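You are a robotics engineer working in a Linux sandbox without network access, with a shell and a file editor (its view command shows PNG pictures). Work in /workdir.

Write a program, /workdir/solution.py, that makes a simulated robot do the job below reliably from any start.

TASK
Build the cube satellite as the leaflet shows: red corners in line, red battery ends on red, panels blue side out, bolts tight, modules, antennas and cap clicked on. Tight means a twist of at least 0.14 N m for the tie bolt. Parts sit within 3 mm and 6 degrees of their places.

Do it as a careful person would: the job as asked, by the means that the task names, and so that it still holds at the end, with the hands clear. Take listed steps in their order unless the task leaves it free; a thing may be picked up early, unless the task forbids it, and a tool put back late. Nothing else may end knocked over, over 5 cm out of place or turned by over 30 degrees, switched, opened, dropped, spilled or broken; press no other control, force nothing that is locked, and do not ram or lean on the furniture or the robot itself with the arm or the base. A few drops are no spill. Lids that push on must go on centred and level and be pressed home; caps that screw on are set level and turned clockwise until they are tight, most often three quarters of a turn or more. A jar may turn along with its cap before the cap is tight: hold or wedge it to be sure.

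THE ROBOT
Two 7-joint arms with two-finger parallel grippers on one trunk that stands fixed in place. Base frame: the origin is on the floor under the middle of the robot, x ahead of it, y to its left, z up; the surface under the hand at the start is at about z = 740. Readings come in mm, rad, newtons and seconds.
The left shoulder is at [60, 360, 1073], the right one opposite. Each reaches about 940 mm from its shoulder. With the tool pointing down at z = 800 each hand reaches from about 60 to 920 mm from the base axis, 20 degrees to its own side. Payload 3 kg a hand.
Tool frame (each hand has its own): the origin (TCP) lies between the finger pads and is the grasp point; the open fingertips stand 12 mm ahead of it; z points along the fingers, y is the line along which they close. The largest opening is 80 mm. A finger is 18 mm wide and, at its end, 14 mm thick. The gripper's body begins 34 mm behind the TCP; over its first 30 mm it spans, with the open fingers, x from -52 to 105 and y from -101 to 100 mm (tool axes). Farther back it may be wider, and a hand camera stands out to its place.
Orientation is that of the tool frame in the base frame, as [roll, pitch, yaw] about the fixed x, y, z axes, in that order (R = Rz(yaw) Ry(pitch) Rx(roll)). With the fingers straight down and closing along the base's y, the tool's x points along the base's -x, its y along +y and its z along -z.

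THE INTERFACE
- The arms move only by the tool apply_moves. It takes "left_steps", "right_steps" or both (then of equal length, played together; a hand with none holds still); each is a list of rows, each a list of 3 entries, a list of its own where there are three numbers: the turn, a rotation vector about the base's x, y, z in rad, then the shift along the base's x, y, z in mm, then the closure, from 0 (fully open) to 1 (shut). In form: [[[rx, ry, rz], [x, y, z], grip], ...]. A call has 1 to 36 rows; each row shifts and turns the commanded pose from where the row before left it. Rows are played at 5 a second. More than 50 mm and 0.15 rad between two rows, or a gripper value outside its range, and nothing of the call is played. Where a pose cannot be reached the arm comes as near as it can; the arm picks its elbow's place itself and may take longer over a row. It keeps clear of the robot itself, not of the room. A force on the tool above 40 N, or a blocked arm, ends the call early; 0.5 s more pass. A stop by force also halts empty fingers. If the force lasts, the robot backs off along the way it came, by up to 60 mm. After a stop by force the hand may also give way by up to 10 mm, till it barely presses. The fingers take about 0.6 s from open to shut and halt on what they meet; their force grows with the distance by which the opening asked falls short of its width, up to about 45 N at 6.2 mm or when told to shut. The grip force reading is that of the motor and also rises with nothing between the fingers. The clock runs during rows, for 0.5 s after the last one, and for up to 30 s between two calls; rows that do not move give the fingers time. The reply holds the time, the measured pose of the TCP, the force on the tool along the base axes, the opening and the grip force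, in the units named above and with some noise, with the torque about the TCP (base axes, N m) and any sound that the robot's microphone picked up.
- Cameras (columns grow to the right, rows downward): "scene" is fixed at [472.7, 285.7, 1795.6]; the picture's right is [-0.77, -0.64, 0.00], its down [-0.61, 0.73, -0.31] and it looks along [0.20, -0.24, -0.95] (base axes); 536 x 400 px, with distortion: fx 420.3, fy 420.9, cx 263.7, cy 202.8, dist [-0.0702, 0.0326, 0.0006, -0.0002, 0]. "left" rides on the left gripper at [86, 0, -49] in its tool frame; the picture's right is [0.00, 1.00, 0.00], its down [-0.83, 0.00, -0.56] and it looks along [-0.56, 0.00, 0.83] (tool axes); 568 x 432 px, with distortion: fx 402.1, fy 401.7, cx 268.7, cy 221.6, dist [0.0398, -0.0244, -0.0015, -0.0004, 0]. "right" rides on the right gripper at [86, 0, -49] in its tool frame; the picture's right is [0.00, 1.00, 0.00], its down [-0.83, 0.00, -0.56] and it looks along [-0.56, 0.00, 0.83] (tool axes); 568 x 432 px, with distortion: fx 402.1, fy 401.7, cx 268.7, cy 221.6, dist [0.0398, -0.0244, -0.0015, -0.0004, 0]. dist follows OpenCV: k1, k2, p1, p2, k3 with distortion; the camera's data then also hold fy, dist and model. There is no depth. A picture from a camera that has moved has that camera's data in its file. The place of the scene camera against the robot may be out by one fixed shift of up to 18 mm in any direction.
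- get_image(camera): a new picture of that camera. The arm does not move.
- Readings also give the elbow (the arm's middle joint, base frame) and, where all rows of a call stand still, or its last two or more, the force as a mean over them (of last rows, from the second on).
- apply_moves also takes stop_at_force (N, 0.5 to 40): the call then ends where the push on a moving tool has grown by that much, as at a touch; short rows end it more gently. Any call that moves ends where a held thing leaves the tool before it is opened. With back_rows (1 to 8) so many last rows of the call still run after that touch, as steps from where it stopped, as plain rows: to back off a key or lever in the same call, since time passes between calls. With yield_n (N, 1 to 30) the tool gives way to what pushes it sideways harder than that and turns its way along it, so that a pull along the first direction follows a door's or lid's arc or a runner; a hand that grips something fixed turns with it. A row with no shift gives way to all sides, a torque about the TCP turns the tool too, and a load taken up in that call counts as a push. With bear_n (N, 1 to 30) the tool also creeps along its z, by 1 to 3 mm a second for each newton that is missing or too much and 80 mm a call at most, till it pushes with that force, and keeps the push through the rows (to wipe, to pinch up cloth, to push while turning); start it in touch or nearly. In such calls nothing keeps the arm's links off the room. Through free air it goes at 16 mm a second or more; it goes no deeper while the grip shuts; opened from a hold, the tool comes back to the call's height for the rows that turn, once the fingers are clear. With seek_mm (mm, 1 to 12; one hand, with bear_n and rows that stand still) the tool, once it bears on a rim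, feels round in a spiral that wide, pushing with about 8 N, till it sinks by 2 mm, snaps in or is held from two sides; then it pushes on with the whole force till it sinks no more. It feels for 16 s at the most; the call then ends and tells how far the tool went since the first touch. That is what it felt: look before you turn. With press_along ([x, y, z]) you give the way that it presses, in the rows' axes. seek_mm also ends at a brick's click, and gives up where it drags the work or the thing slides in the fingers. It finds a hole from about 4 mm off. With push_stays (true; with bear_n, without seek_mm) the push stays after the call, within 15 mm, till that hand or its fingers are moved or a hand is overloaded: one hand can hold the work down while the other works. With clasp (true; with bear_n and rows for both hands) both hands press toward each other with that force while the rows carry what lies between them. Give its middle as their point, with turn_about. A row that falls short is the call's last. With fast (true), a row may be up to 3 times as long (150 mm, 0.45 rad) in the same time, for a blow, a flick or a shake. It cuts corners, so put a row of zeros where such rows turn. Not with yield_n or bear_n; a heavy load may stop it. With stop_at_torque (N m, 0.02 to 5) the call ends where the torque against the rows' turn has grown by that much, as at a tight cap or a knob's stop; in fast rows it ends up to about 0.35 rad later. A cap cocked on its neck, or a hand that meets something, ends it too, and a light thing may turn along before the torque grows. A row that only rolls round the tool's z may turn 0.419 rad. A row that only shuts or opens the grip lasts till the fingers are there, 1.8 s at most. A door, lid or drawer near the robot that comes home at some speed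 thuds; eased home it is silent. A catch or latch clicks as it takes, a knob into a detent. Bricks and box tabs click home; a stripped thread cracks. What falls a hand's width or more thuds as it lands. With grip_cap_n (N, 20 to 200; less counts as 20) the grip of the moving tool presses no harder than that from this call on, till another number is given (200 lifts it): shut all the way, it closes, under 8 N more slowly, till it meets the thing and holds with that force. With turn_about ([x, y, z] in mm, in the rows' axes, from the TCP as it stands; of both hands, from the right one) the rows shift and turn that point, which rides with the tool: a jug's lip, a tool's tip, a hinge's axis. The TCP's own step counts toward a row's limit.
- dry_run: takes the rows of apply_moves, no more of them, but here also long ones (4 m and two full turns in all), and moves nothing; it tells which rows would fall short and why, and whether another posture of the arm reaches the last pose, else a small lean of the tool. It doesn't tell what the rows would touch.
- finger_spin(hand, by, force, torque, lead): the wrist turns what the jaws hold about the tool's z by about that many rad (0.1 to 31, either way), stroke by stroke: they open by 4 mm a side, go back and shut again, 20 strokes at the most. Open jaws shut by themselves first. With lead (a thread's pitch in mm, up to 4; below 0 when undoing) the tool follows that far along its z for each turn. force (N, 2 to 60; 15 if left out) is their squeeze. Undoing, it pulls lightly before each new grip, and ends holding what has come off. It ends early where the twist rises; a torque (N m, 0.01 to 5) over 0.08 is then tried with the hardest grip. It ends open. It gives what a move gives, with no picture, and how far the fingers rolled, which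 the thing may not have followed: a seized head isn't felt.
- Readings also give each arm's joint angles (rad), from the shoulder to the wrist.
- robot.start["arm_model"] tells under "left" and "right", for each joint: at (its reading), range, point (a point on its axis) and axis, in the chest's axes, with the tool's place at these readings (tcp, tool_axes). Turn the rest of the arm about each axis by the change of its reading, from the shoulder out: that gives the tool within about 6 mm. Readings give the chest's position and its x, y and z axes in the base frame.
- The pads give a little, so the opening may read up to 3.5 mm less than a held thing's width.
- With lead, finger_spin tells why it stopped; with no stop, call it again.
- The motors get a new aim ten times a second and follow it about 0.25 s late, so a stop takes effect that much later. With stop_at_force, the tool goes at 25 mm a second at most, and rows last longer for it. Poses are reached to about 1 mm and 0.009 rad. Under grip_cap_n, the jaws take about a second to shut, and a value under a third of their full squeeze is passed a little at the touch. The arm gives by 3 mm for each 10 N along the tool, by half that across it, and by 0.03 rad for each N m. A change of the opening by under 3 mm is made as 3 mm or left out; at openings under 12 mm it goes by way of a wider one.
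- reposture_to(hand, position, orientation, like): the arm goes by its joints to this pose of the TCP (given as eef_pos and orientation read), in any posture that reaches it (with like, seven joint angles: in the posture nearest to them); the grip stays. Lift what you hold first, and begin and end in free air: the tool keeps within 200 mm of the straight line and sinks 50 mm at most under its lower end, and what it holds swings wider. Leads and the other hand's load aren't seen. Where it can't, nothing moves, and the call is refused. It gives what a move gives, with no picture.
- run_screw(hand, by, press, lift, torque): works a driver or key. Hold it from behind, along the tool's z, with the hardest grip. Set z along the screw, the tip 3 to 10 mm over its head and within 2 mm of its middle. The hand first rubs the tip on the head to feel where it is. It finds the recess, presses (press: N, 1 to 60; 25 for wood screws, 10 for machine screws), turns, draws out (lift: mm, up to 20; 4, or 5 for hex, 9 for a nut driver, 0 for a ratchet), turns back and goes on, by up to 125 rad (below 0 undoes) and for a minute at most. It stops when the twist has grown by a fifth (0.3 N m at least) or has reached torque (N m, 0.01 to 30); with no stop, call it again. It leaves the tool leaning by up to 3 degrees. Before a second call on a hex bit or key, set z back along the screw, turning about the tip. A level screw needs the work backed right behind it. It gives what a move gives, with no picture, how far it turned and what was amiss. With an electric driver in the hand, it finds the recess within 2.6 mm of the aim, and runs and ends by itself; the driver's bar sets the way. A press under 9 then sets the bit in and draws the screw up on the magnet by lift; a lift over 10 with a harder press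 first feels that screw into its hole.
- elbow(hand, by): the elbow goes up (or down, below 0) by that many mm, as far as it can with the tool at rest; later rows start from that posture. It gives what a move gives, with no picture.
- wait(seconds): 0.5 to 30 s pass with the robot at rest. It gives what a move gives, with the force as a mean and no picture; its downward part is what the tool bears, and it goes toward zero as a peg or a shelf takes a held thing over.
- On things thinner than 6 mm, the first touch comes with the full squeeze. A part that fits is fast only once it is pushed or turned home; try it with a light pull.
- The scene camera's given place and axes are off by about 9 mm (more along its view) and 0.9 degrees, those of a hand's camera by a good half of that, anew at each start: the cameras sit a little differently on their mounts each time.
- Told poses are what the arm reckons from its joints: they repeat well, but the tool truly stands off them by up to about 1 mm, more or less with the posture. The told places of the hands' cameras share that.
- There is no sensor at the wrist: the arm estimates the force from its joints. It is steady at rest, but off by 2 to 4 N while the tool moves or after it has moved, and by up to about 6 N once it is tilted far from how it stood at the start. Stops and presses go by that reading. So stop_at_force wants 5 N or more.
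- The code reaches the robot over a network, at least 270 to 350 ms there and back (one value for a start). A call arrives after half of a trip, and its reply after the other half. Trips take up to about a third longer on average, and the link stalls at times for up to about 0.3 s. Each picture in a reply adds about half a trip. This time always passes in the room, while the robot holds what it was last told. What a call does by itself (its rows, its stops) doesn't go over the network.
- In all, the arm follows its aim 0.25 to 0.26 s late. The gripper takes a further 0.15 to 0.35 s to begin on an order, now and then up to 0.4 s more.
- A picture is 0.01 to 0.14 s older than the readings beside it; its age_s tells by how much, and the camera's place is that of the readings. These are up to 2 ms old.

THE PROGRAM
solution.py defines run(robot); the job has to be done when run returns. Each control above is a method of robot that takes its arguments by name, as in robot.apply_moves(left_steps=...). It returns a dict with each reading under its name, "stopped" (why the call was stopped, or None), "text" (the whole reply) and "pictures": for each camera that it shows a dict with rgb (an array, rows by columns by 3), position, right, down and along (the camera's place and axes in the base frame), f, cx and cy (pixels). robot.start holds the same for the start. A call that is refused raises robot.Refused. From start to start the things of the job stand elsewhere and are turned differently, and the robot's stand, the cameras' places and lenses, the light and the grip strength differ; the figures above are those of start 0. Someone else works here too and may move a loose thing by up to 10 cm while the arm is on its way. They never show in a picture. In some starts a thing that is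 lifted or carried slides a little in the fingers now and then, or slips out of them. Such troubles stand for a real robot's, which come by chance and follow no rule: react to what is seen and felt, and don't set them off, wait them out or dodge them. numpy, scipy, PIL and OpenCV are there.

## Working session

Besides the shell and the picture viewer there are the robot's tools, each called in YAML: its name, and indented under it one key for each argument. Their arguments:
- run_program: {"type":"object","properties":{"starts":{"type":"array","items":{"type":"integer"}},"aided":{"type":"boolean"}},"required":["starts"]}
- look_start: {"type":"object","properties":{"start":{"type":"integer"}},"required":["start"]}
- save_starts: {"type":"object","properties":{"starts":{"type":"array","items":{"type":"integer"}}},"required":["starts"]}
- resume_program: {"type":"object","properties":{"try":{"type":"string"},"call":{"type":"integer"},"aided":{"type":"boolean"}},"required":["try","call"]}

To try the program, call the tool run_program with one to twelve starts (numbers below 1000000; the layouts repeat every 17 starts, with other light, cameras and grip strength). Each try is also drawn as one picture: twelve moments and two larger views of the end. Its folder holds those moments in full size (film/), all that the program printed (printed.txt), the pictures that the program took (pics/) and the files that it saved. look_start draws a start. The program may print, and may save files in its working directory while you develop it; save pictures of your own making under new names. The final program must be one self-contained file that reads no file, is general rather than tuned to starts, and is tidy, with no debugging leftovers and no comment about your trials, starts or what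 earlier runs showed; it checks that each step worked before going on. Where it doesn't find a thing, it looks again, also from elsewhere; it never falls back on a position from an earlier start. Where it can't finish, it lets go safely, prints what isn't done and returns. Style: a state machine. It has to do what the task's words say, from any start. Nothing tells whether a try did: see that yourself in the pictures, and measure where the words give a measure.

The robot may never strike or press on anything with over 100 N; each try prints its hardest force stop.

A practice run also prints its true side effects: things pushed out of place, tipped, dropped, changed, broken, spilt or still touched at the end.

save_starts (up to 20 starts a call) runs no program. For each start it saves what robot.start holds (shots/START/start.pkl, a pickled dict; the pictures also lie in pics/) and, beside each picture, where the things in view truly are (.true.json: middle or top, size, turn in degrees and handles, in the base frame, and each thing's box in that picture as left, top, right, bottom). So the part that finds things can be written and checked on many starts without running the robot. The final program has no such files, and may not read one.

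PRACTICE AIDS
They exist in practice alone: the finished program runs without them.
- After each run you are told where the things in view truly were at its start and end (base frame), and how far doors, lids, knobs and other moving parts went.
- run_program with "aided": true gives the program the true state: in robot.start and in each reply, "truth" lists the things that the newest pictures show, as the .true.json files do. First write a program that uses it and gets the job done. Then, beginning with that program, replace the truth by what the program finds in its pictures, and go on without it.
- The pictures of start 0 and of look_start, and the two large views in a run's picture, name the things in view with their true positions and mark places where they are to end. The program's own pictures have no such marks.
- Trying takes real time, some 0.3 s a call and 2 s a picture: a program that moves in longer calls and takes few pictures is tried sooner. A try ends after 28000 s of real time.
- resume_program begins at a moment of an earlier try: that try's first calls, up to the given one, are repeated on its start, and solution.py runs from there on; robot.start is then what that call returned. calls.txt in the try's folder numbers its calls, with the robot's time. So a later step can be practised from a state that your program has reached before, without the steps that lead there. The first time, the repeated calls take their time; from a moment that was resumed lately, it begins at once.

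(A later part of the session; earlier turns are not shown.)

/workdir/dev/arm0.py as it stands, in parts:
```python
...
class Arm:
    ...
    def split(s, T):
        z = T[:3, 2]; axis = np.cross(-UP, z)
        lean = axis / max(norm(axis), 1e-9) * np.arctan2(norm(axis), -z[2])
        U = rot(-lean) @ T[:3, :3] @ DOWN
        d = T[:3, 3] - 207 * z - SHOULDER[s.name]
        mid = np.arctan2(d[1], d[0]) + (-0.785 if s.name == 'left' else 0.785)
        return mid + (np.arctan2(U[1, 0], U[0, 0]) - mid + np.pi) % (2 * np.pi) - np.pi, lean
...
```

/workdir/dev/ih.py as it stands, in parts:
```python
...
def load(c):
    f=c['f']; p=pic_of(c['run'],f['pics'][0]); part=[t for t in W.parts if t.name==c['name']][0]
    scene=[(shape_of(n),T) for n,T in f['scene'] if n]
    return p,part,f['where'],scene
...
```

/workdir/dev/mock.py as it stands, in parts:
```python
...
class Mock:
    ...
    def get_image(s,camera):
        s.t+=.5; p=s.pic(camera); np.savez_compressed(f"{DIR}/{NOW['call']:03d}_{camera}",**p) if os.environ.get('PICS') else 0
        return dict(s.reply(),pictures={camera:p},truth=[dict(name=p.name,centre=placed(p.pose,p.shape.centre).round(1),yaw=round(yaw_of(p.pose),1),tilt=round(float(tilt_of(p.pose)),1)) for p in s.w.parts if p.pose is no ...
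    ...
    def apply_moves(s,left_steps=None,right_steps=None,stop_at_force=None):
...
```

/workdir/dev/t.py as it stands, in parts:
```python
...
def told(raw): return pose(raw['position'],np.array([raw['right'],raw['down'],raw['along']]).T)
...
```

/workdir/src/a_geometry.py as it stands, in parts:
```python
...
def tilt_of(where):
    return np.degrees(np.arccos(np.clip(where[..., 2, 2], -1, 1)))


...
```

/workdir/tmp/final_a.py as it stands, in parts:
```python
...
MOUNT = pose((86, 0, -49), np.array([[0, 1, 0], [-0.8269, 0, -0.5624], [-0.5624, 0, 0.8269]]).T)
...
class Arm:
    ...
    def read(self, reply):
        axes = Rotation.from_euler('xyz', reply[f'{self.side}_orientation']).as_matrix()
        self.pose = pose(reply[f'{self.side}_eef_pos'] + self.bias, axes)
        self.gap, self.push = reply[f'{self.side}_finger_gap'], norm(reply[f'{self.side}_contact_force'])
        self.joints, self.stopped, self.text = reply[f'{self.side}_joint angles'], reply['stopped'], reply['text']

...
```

View /workdir/tmp/s210b.png

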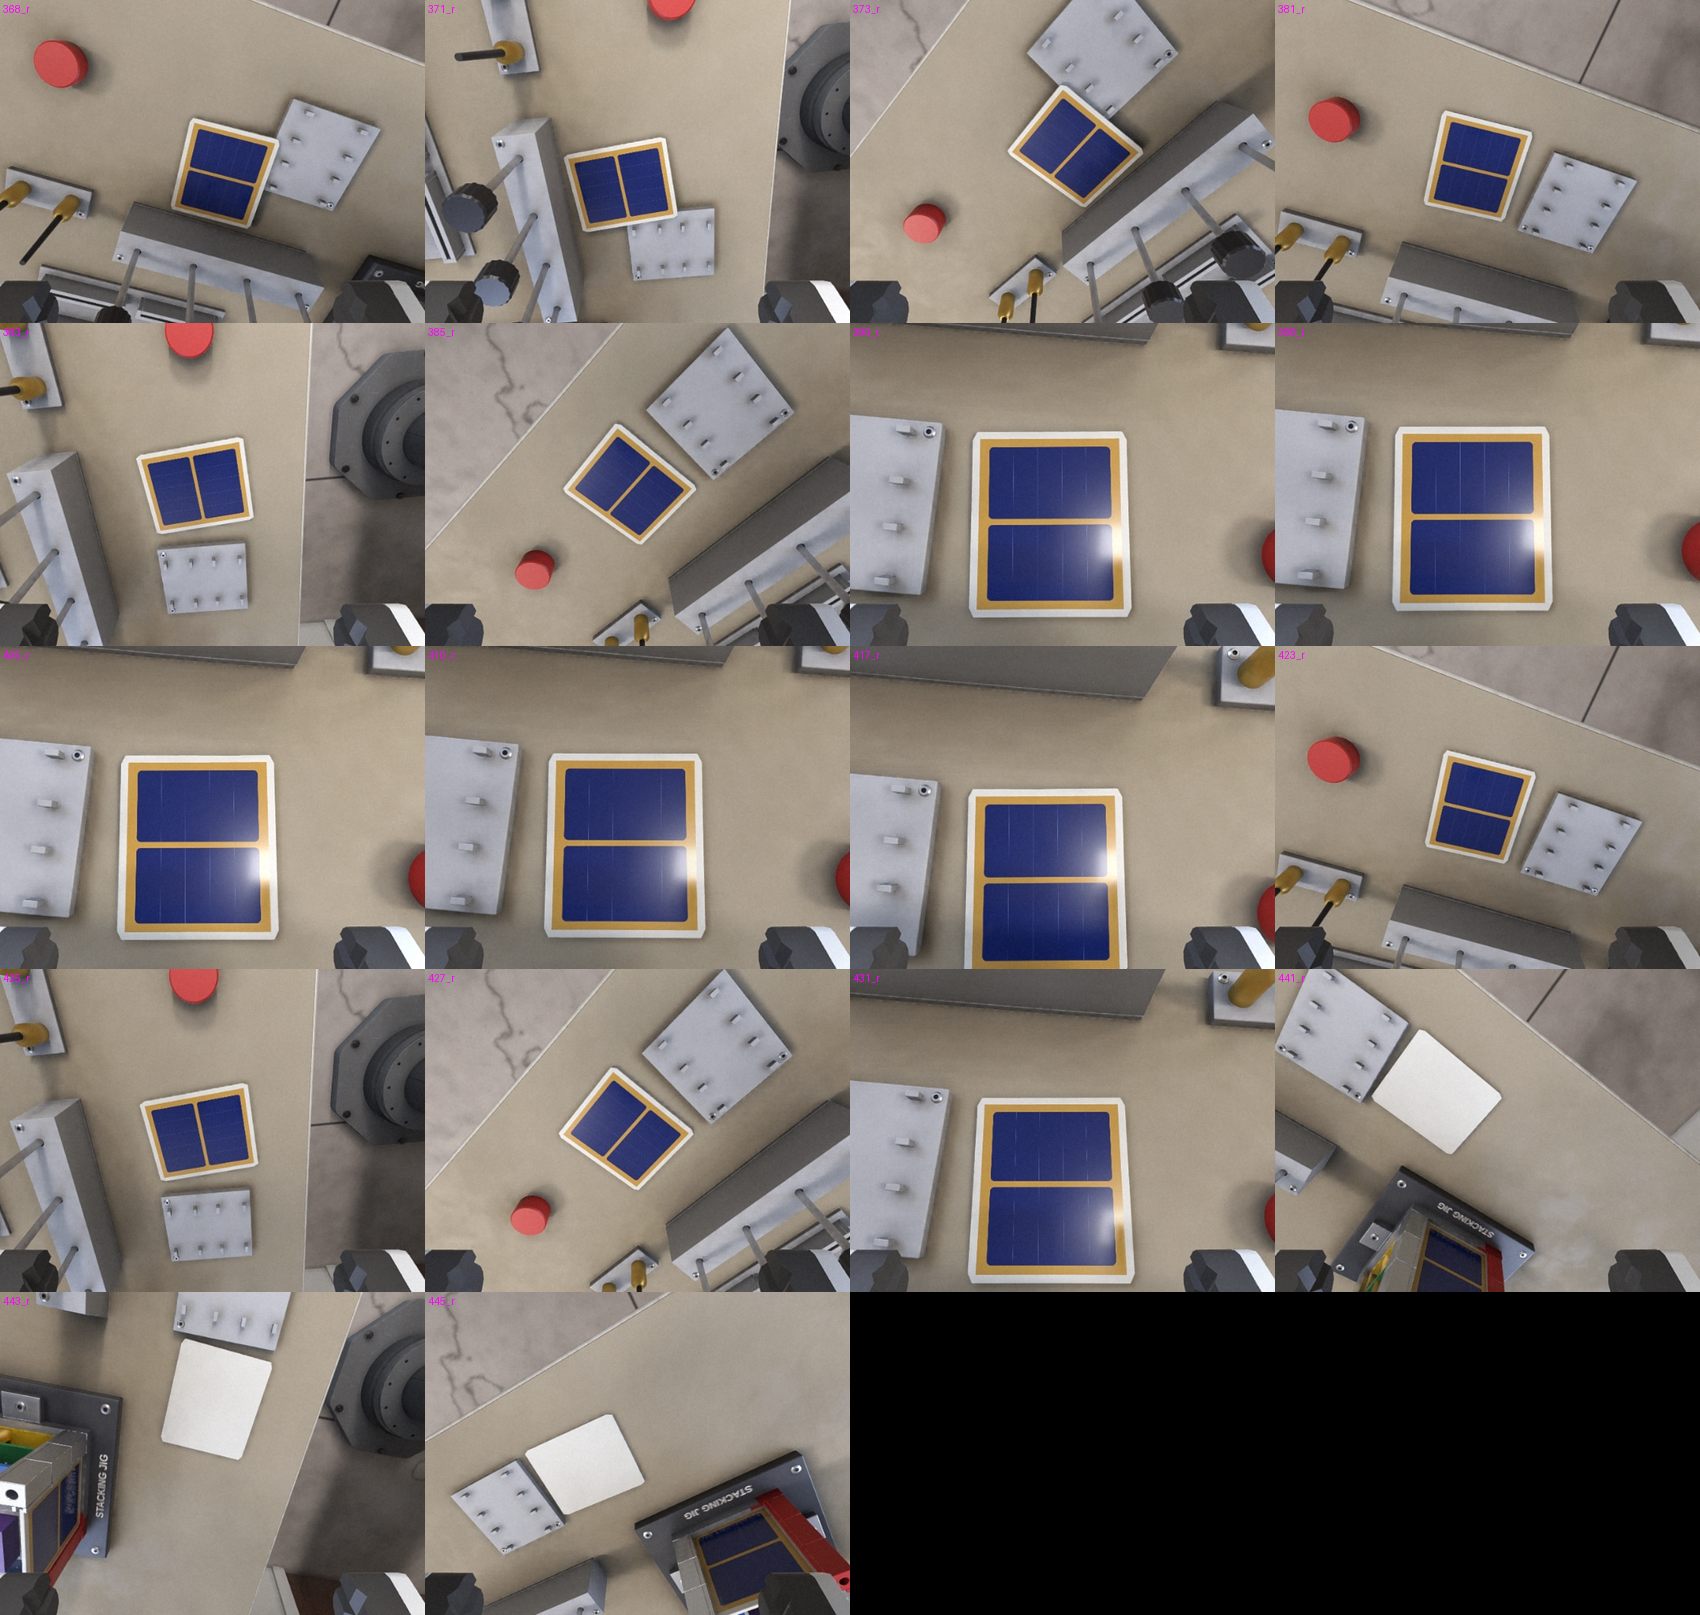

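```bash
cd /workdir; sed -i '2d' dev/t.py; sed -i '3i Y = np.eye(3)[1]' dev/t.py; head -4 dev/t.py | cut -c1-120; cat runs/039_start210/pics/390_right.json | head -c 600; echo; cat > dev/z1.py <<'E'
exec(open('/workdir/dev/t.py').read())
for n in (390,398,405,413,417,431,658):
    j=json.load(open(f'/workdir/runs/039_start210/pics/{n}_right.json'))
    H=told(j)@inv(MOUNT)
    print(n,H[:3,3],'z axis',H[:3,2],'y axis',H[:3,1],'lean',180-tilt_of(H))
E
python3 dev/z1.py; ls runs/039_start210/film; sed -n '1,200p' src/a_geometry.py | grep -n "TABLE\|MOUNT" | head
```

```text
import pickle,glob,json,time,sys,os
for f in sorted(glob.glob('/workdir/src/[a-y]_*.py')): exec(compile(open(f).read(),f,'exec'))
Y = np.eye(3)[1]
np.set_printoptions(precision=2,suppress=True,linewidth=200)
{"position": [629.7, -158.2, 892.5], "right": [0.0869, -0.9962, 0.0017], "down": [-0.9908, -0.0867, -0.1041], "along": [0.1039, 0.0074, -0.9945], "f": 402.1, "cx": 268.7, "cy": 221.6, "fy": 401.7, "dist": [0.0398, -0.0244, -0.0015, -0.0004, 0], "model": "radial", "age_s": 0.036}
390 [ 595.78 -161.32  799.58] z axis [ 0.64  0.05 -0.76] y axis [ 0.09 -1.    0.  ] lean 40.202985669401755
398 [ 595.6  -162.36  801.03] z axis [ 0.62  0.05 -0.78] y axis [ 0.09 -1.    0.  ] lean 38.64653989233048
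405 [ 596.16 -162.5   800.31] z axis [ 0.64  0.06 -0.76] y axis [ 0.09 -1.    0.  ] lean 40.31238311278031
00_0s.png
01_50s.png
02_128s.png
03_214s.png
04_349s.png
05_550s.png
06_921s.png
07_1151s.png
08_1422s.png
09_1899s.png
10_2344s.png
11_2755s.png
24:TABLE = 740.0Traceback (most recent call last):
  File "/workdir/dev/z1.py", line 3, in <module>
    j=json.load(open(f'/workdir/runs/039_start210/pics/{n}_right.json'))
                ~~~~^^^^^^^^^^^^^^^^^^^^^^^^^^^^^^^^^^^^^^^^^^^^^^^^^^^
FileNotFoundError: [Errno 2] No such file or directory: '/workdir/runs/039_start210/pics/413_right.json'
```

```bash
cd /workdir; ls runs/039_start210/pics | grep png | awk -F_ '$1>=385 && $1<=432' | tr '\n' ' '; cat > dev/z1.py <<'E'
exec(open('/workdir/dev/t.py').read())
for f in sorted(glob.glob('/workdir/runs/039_start210/pics/*_right.json')):
    n=int(os.path.basename(f)[:3])
    if 385<n<432 or n==658:
        j=json.load(open(f)); H=told(j)@inv(MOUNT)
        print(n,H[:3,3],'z axis',H[:3,2],'y axis',H[:3,1],'lean %.1f'%(180-tilt_of(H)))
E
python3 dev/z1.py; grep -h -B6 -A3 "MISHAP.*\(met something\|did not arrive\|missed the panel\)" runs/03[5-8]*/out.txt runs/*resum*/out.txt 2>/dev/null | cut -c1-220 | head -120
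```

```text
385_right.png 390_right.png 398_right.png 405_right.png 410_right.png 417_right.png 423_right.png 425_right.png 427_right.png 431_right.png 390 [ 595.78 -161.32  799.58] z axis [ 0.64  0.05 -0.76] y axis [ 0.09 -1.    0.  ] lean 40.2
398 [ 595.6  -162.36  801.03] z axis [ 0.62  0.05 -0.78] y axis [ 0.09 -1.    0.  ] lean 38.6
405 [ 596.16 -162.5   800.31] z axis [ 0.64  0.06 -0.76] y axis [ 0.09 -1.    0.  ] lean 40.3
410 [ 595.45 -161.67  800.59] z axis [ 0.64  0.06 -0.77] y axis [ 0.09 -1.   -0.  ] lean 40.0
417 [ 611.87 -161.54  800.81] z axis [ 0.64  0.05 -0.76] y axis [ 0.09 -1.    0.01] lean 40.3
423 [ 608.77 -169.2   908.7 ] z axis [-0.2  -0.07 -0.98] y axis [-0.33  0.94  0.  ] lean 12.0
425 [ 628.53 -183.12  909.16] z axis [-0.02 -0.21 -0.98] y axis [-1.   0.1  0. ] lean 12.0
427 [ 613.52 -142.95  908.99] z axis [-0.15  0.14 -0.98] y axis [ 0.71  0.7  -0.  ] lean 11.9
431 [ 596.   -160.98  797.74] z axis [ 0.73  0.07 -0.68] y axis [ 0.09 -1.   -0.  ] lean 47.4
658 [ 624.94 -269.95  799.89] z axis [-0.34 -0.04 -0.94] y axis [-0.12  0.99 -0.  ] lean 20.0
      #318 look r (867.5 -216.4 864.5 y-179 l12)
    [231] track panel rack (844.2 -170.5 739.8 y0.5 t0.1) e0.69 c0.50 n278 d[ 1.4 -0.3 -0.1] 0.1s
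    [232] track panel (867.3 -218.3 744.0 y0.6 t5.9) e0.24 c0.50 n98 d[ 0.  -2.3  0. ] 0.1s
PICK t703 cpu128 rt1857 tries 1.5 panel
      #319 r n2 (867.6 -216.1 855.2 y-179 l12) gap 77.0 gf 0 F [1, 0, -2] stops so far: 1, the hardest at 40 N
      #320 r n9 f7 (868.2 -216.1 840.8 y-179 l12) gap 77.0 gf 0 F [1, 1, 0] stops so far: 1, the hardest at 40 N stopped in row 6 (right hand): the force on the tool changed by as much as was asked; the commanded pose no
  !! MISHAP Mishap the fingers met something above the panel
RECOVER t707 cpu128 rt1861 tries 2.5 panel
      #321 r n4 (867.4 -215.9 865.9 y-179 l12) gap 77.0 gf 0 F [1, 0, -1] stops so far: 1, the hardest at 40 N
  snap 321
--
      #324 look r (868.1 -215.8 862.9 y0 l-12)
    [233] track panel rack (844.4 -169.7 740.1 y0.3 t0.1) e0.69 c0.50 n232 d[1.6 0.5 0.2] 0.1s
    [234] track panel (867.3 -220.3 744.0 y0.6 t2.2) e0.23 c0.94 n253 d[ 0.  -4.3  0. ] 0.2s
PICK t715 cpu128 rt1876 tries 2.5 panel
      #325 r n2 (868.1 -215.9 856.1 y0 l-12) gap 77.0 gf 0 F [1, 0, -1] stops so far: 1, the hardest at 40 N
      #326 r n9 f7 (867.9 -215.3 840.6 y0 l-12) gap 77.0 gf 0 F [2, 0, 0] stops so far: 1, the hardest at 40 N stopped in row 6 (right hand): the force on the tool changed by as much as was asked; the commanded pose now 
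  !! MISHAP Mishap the fingers met something above the panel
RECOVER t719 cpu128 rt1881 tries 3.5 panel
      #327 r n4 (867.3 -215.8 865.2 y0 l-12) gap 77.0 gf 0 F [1, 0, -3] stops so far: 1, the hardest at 40 N
  snap 327
--
      #353 look r (867.5 -216.7 862.7 y-179 l24)
    [239] track panel rack (844.6 -170.3 740.2 y0.4 t0.1) e0.77 c0.50 n358 d[ 1.7 -0.1  0.2] 0.1s
    [240] track panel (867.2 -213.7 744.0 y0.5 t7.6) e0.39 c0.50 n98 d[-0.   2.3  0. ] 0.1s
PICK t779 cpu130 rt2024 tries 0 panel
      #354 r n2 (867.5 -215.8 854.7 y-179 l24) gap 77.0 gf 0 F [2, -2, -2] stops so far: 1, the hardest at 40 N
      #355 r n9 f7 (869.3 -215.9 822.6 y-179 l24) gap 77.0 gf 0 F [5, 0, -1] stops so far: 1, the hardest at 40 N stopped in row 9 (right hand): the force on the tool changed by as much as was asked; the commanded pose n
  !! MISHAP Mishap the fingers met something above the panel
RECOVER t784 cpu130 rt2029 tries 1 panel
      #356 r n4 (868.5 -216.3 852.7 y-179 l24) gap 77.0 gf 0 F [1, 1, 0] stops so far: 1, the hardest at 40 N
  snap 356
--
      #183 l n14 (824.8 277.1 806.5 y-90 l0) gap 31.8 gf 0 F [0, 1, 0] q [-0.1  1.1  0.3  1.1 -0.3  1.  -1.3]
      #184 look l (824.8 277.1 806.5 y-90 l0)
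    [178] track blue deck (812.3 276.6 740.2 y-0.2 t0.1) e0.80 c0.88 n564 d[0.4 0.6 0.2] 0.2s
PICK t374 cpu45 rt921 tries 0 blue deck
      #185 l n2 (824.4 277.0 798.5 y-90 l0) gap 31.8 gf 0 F [0, 1, 0]
      #186 l n9 f7 (824.9 276.1 766.0 y-90 l-0) gap 31.8 gf 0 F [-1, -1, 1] stopped in row 9 (left hand): the force on the tool changed by as much as was asked; the commanded pose now lies on the row's line, as far along
  !! MISHAP Mishap the fingers met something above the blue deck
RECOVER t379 cpu45 rt929 tries 1 blue deck
      #187 l n4 (824.7 275.9 791.3 y-90 l0) gap 31.8 gf 0 F [0, -1, 1]
  snap 187
--
  truth [630.0, -33.0, 749.0] 164.0 89 mine [631.2 -34.2 746.7]
PICK t1414 cpu1095 rt4563 tries 1 bolt
      #500 l n2 (636.0 -13.7 791.0 y-73 l-0) gap 21.4 gf 0 F [2, -1, 3]
      #501 l n9 f7 (636.6 -14.5 754.2 y-73 l-0) gap 21.4 gf 0 F [1, -2, 3]
      #502 l n3 (633.5 -15.1 753.8 y-75 l0) gap 6.9 gf 33 F [-5, 0, 5]
      #503 l n2 (629.0 -16.2 758.6 y-75 l1) gap 4.2 gf 33 F [-13, -2, -2]
  !! MISHAP Mishap the hand did not arrive
  held (606.5 -89.4 747.4 y163.0 t85.8) in hand [-17.6  -11.07   7.02] feeler 0
RECOVER t1422 cpu1095 rt4572 tries 2 bolt
      #504 l n4 (636.9 -14.2 777.3 y-73 l-0) gap 3.4 gf 33 F [0, -2, 2]
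--
      #176 look l (823.9 275.9 806.2 y-91 l-0)
    [175] track blue deck (812.0 274.8 739.6 y-0.2 t0.2) e0.85 c0.86 n531 d[-0.4 -1.  -0.4] 0.2s
  truth [812.0, 276.0, 757.0] -90.0 0 mine [811.9 274.8 755.6]
PICK t358 cpu54 rt788 tries 0 blue deck
      #177 l n2 (824.2 274.4 797.8 y-91 l-0) gap 31.7 gf 0 F [0, 0, 1]
      #178 l n9 f7 (824.6 274.7 765.4 y-90 l-0) gap 31.7 gf 0 F [-2, 1, 1] stopped in row 9 (left hand): the force on the tool changed by as much as was asked; the commanded pose now lies on the row's line, as far along 
  !! MISHAP Mishap the fingers met something above the blue deck
RECOVER t363 cpu54 rt793 tries 1 blue deck
      #179 l n4 (824.3 274.9 791.0 y-91 l-0) gap 31.7 gf 0 F [0, 1, 1]
  snap 179
--
  truth [723.0, 60.0, 918.0] 52.0 8 mine [721.1  62.8 914.4]
CARRY t1436 cpu401 rt3863 tries 4 bolt
      #653 r n3 (727.5 57.8 983.6 y135 l32) gap 18.9 gf 30 F [1, 3, -2]
ALIGN t1439 cpu401 rt3869 tries 4 bolt
      #654 look r (727.5 57.8 983.6 y135 l32)
      #655 r n3 (727.8 58.0 983.3 y135 l32) gap 18.9 gf 30 F [0, 1, 11]
  !! MISHAP Mishap the hand did not arrive
  held (728.1 58.2 869.2 y134.8 t0.3) in hand [-31.11   0.11  49.03] feeler 0
  truth [727.0, 58.0, 928.0] 53.0 5 mine [727.8  58.2 925.2]
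RECOVER t1441 cpu401 rt3875 tries 5 bolt
--
DRAG t928 cpu395 rt2469 tries 4.5 panel
      #361 r n16 (634.3 -549.5 1003.3 y0 l-0) gap 79.7 gf 0 F [-2, 2, 0] q [ 0.3  0.3 -0.7  1.9  0.2  1.  -0.5] stops so far: 2, the hardest at 40 N
      #362 l n28 (673.3 -132.3 788.1 y15 l-30) gap 0.0 gf 0 F [0, 0, 0] q [ 0.2  1.3  1.   1.2 -1.7  1.1  1.7] stops so far: 2, the hardest at 40 N
      #363 l n13 f6 (674.9 -132.3 771.0 y15 l-31) gap 0.0 gf 0 F [-1, 0, 1] q [ 0.2  1.4  1.   1.2 -1.7  1.1  1.7] stops so far: 2, the hardest at 40 N stopped in row 10 (left hand): the force on the tool changed by as m
      #364 l n15 (588.0 -181.5 755.4 y15 l-30) gap 0.1 gf 1 F [8, 8, 10] q [ 0.3  1.3  0.9  1.3 -1.7  1.2  1.9] stops so far: 2, the hardest at 40 N
      #365 l n6 (583.1 -184.2 795.3 y15 l-30) gap 0.0 gf 0 F [0, 1, -2] stops so far: 2, the hardest at 40 N
  !! MISHAP Mishap the hand did not arrive
  dragged to [ 603.44 -166.95  765.29]
RECOVER t978 cpu397 rt2525 tries 6.5 panel
      #366 l n4 (583.2 -184.4 820.1 y15 l-30) gap 0.0 gf 0 F [-1, 0, 0] stops so far: 2, the hardest at 40 N
--
DRAG t999 cpu464 rt2727 tries 6.5 panel
      #374 r n16 (634.3 -549.2 1003.3 y-0 l0) gap 79.7 gf 0 F [-1, 2, 0] q [ 0.3  0.3 -0.7  1.9  0.2  1.  -0.5] stops so far: 2, the hardest at 40 N
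      #375 l n29 (675.6 -116.1 790.9 y15 l-15) gap 0.0 gf 0 F [-1, 1, 1] q [ 0.1  1.3  1.   1.2 -1.4  1.1  1.5] stops so far: 2, the hardest at 40 N
      #376 l n14 f6 (676.2 -115.3 773.4 y15 l-16) gap 0.0 gf 0 F [-1, 1, 3] q [ 0.1  1.4  1.   1.1 -1.4  1.1  1.5] stops so far: 2, the hardest at 40 N stopped in row 11 (left hand): the force on the tool changed by as m
      #377 l n14 (588.0 -167.0 754.5 y15 l-16) gap 0.1 gf 0 F [4, 2, 9] q [ 0.2  1.3  0.9  1.3 -1.4  1.1  1.7] stops so far: 2, the hardest at 40 N
      #378 l n6 (585.2 -167.9 794.1 y15 l-15) gap 0.0 gf 0 F [0, 0, 1] stops so far: 2, the hardest at 40 N
  !! MISHAP Mishap the hand did not arrive
  dragged to [ 603.89 -167.67  764.89]
RECOVER t1048 cpu466 rt2788 tries 8.5 panel
      #379 l n4 (584.8 -168.3 819.8 y15 l-15) gap 0.0 gf 0 F [0, 1, 1] stops so far: 2, the hardest at 40 N
--
DRAG t1070 cpu533 rt2965 tries 8.5 panel
      #387 r n16 (635.0 -551.0 1002.7 y0 l-0) gap 79.7 gf 0 F [-1, 2, -1] q [ 0.3  0.3 -0.7  1.9  0.2  1.  -0.5] stops so far: 2, the hardest at 40 N
      #388 l n28 (672.7 -134.5 788.4 y15 l-30) gap 0.0 gf 0 F [0, 2, 1] q [ 0.2  1.3  0.9  1.2 -1.6  1.1  1.7] stops so far: 2, the hardest at 40 N
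      #389 l n13 f6 (674.4 -135.4 770.2 y15 l-30) gap 0.0 gf 0 F [0, 1, 2] q [ 0.2  1.3  0.9  1.2 -1.7  1.1  1.7] stops so far: 2, the hardest at 40 N stopped in row 11 (left hand): the force on the tool changed by as mu
      #390 l n15 (588.3 -184.1 755.7 y15 l-30) gap 0.3 gf 1 F [7, 6, 11] q [ 0.3  1.3  0.9  1.3 -1.6  1.1  1.9] stops so far: 2, the hardest at 40 N
      #391 l n6 (582.9 -187.0 795.7 y15 l-30) gap 0.0 gf 0 F [-1, 1, 0] stops so far: 2, the hardest at 40 N
  !! MISHAP Mishap the hand did not arrive
  dragged to [ 603.42 -168.46  765.17]
RECOVER t1119 cpu536 rt3028 tries 10.5 panel
      #392 l n4 (582.9 -186.9 820.9 y15 l-30) gap 0.0 gf 0 F [1, 1, 0] stops so far: 2, the hardest at 40 N
--
DRAG t1210 cpu671 rt3444 tries 11.5 panel
      #412 r n16 (635.2 -549.9 1003.1 y0 l-0) gap 79.7 gf 0 F [-2, 2, -1] q [ 0.3  0.3 -0.7  1.9  0.2  1.  -0.5] stops so far: 3, the hardest at 40 N
      #413 l n28 (676.1 -114.7 791.4 y15 l-15) gap 0.0 gf 0 F [0, 1, 0] q [ 0.1  1.3  0.9  1.2 -1.3  1.1  1.5] stops so far: 3, the hardest at 40 N
      #414 l n13 f6 (676.7 -115.7 773.6 y15 l-15) gap 0.1 gf 0 F [0, 1, 2] q [ 0.2  1.3  0.9  1.1 -1.3  1.1  1.5] stops so far: 3, the hardest at 40 N stopped in row 10 (left hand): the force on the tool changed by as mu
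      #415 l n14 (590.3 -166.0 754.5 y15 l-15) gap 0.1 gf 0 F [7, 5, 8] q [ 0.2  1.3  0.9  1.3 -1.3  1.   1.7] stops so far: 3, the hardest at 40 N
      #416 l n6 (585.5 -167.8 794.9 y15 l-15) gap 0.0 gf 0 F [0, 1, 0] stops so far: 3, the hardest at 40 N
  !! MISHAP Mishap the hand did not arrive
  dragged to [ 604.17 -169.02  765.14]
RECOVER t1259 cpu673 rt3504 tries 13.5 panel
      #417 l n4 (585.3 -168.2 819.6 y15 l-15) gap 0.0 gf 0 F [0, 1, -1] stops so far: 3, the hardest at 40 N
```

View /workdir/runs/039_start210/film/06_921s.png

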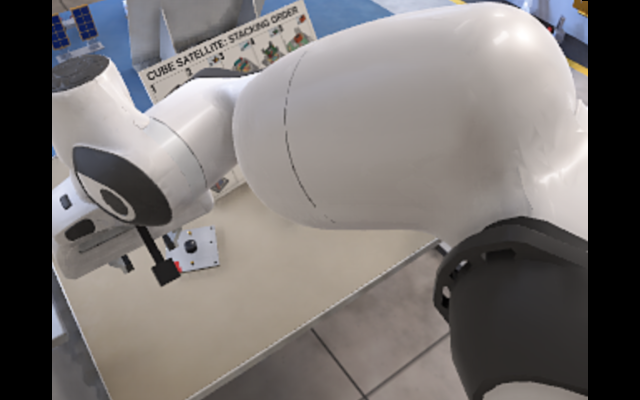

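```bash
cd /workdir; cat > solution.py <<'E'
import numpy as np
def brief(r):
    return [l[:200] for l in r['text'].split('\n') if not l.startswith(('left_', 'right_', 'chest')) and l.strip()][:5]
def cap(r):
    t = r.get('truth') or []
    t = t.get('things', []) if isinstance(t, dict) else t
    return [(x['name'], x.get('centre'), x.get('tilt')) for x in t if 'cover' in x['name']]
def run(robot):
    s = robot.start
    print(s['right_eef_pos'], s['right_orientation'], s['right_finger_gap'], s['right_gripper_force'], brief(s))
    r = robot.apply_moves(right_steps=[[[0, 0, 0], [0, 20, 0], 1]] * 16)
    print(r['right_eef_pos'], r['right_finger_gap'], r['stopped'], brief(r))
    for k in range(5):
        r = robot.get_image(camera='right')
        print(r.get('time'), cap(r))
    r = robot.wait(seconds=2); print(brief(r))
    r = robot.get_image(camera='right'); print(r.get('time'), cap(r))
E
```

```text
(no output)
```

resume_program:
  try: "039_start210"
  call: 602
  aided: true

```text
start 210: the program ran to its end; ended at 2133 s after 8 calls; force stops 1, the hardest at 56 N; side effects: cs cover on the floor; cs bolt3 is still touched; picture: runs/040_start210/film.png
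truly, at the start (base frame, mm): yellow battery deck middle [648.0, 261.0, 757.0], turned -115.0 degrees; green computer deck middle [645.0, 460.0, 757.0], turned -102.0 degrees; blue radio deck middle [804.0, 275.0, 757.0], turned -105.0 degrees; top plate middle [802.0, 457.0, 751.0], turned -112.0 degrees; battery cell middle [609.0, -70.0, 755.0], turned -90.0 degrees; battery cell middle [651.0, -70.0, 755.0], turned -90.0 degrees; solar panel middle [820.0, -124.0, 785.0], turned -90.0 degrees; solar panel middle [820.0, -216.0, 785.0], turned -90.0 degrees; solar panel middle [868.0, -124.0, 785.0], turned -90.0 degrees; solar panel middle [870.0, -216.0, 785.0], turned -90.0 degrees; orange plug in module middle [618.0, -161.0, 750.0], turned -110.0 degrees; purple plug in module middle [668.0, -262.0, 750.0], turned -78.0 degrees; tie bolt middle [730.0, -50.0, 800.0], turned -90.0 degrees; tie bolt middle [730.0, -94.0, 800.0], turned -90.0 degrees; tie bolt middle [730.0, -138.0, 800.0], turned -90.0 degrees; tie bolt middle [730.0, -182.0, 800.0], turned -90.0 degrees
truly, at the end (base frame, mm): yellow battery deck middle [770.0, 100.0, 779.0], turned -90.0 degrees; green computer deck middle [770.0, 100.0, 807.0], turned -90.0 degrees; blue radio deck middle [770.0, 100.0, 835.0], turned -90.0 degrees; top plate middle [770.0, 100.0, 857.0], turned -90.0 degrees; battery cell middle [741.0, 99.0, 774.0], turned -90.0 degrees; solar panel middle [816.0, 100.0, 803.0], turned 90.0 degrees; solar panel middle [724.0, 99.0, 803.0], turned -90.0 degrees; tie bolt middle [813.0, 143.0, 812.0], turned 56.0 degrees; leaflet middle [1008.0, 187.0, 873.0], turned -82.0 degrees
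[631.1, -146.4, 822.5] [3.004, -0.012, -1.838] 0.0 29.3 ['time: 2124.2', "right joints allow a turn about the tool's z of: [3.665, -3.142]", 'stopped in row 12 (right hand): the held thing left the tool; the commanded pose is now the measured one']
[633.0, 61.6, 820.8] 0.0 stopped in row 13 (right hand): the force on the tool passed its limit at 56 N (the readings are from after the stop); the commanded pose is now the measured one ['time: 2127.5', "right joints allow a turn about the tool's z of: [2.967, -3.491]", 'heard: thud', 'stops so far: 1, the hardest at 56 N', 'stopped in row 13 (right hand): the force on the tool passed its limit at 56 N (the readings are from after the stop); the commanded pose is now the measured one']
None []
None []
None []
None []
None []
['time: 2132.7', 'stops so far: 1, the hardest at 56 N']
None []
```

```bash
cd /workdir; cp tmp/final_a.py solution.py; for s in 201 205 210; do cmp solution.py runs/039_start$s/solution.py && echo "same as run 039 start $s"; done; python3 -c "import ast;t=ast.parse(open('solution.py').read());print([n.name for n in t.body if getattr(n,'name','')=='run'])"; grep -n -i "open(\|pickle\|truth\|DEV\b" solution.py; wc -l solution.py
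```

```text
same as run 039 start 201
same as run 039 start 205
same as run 039 start 210
['run']
2123 solution.py
```

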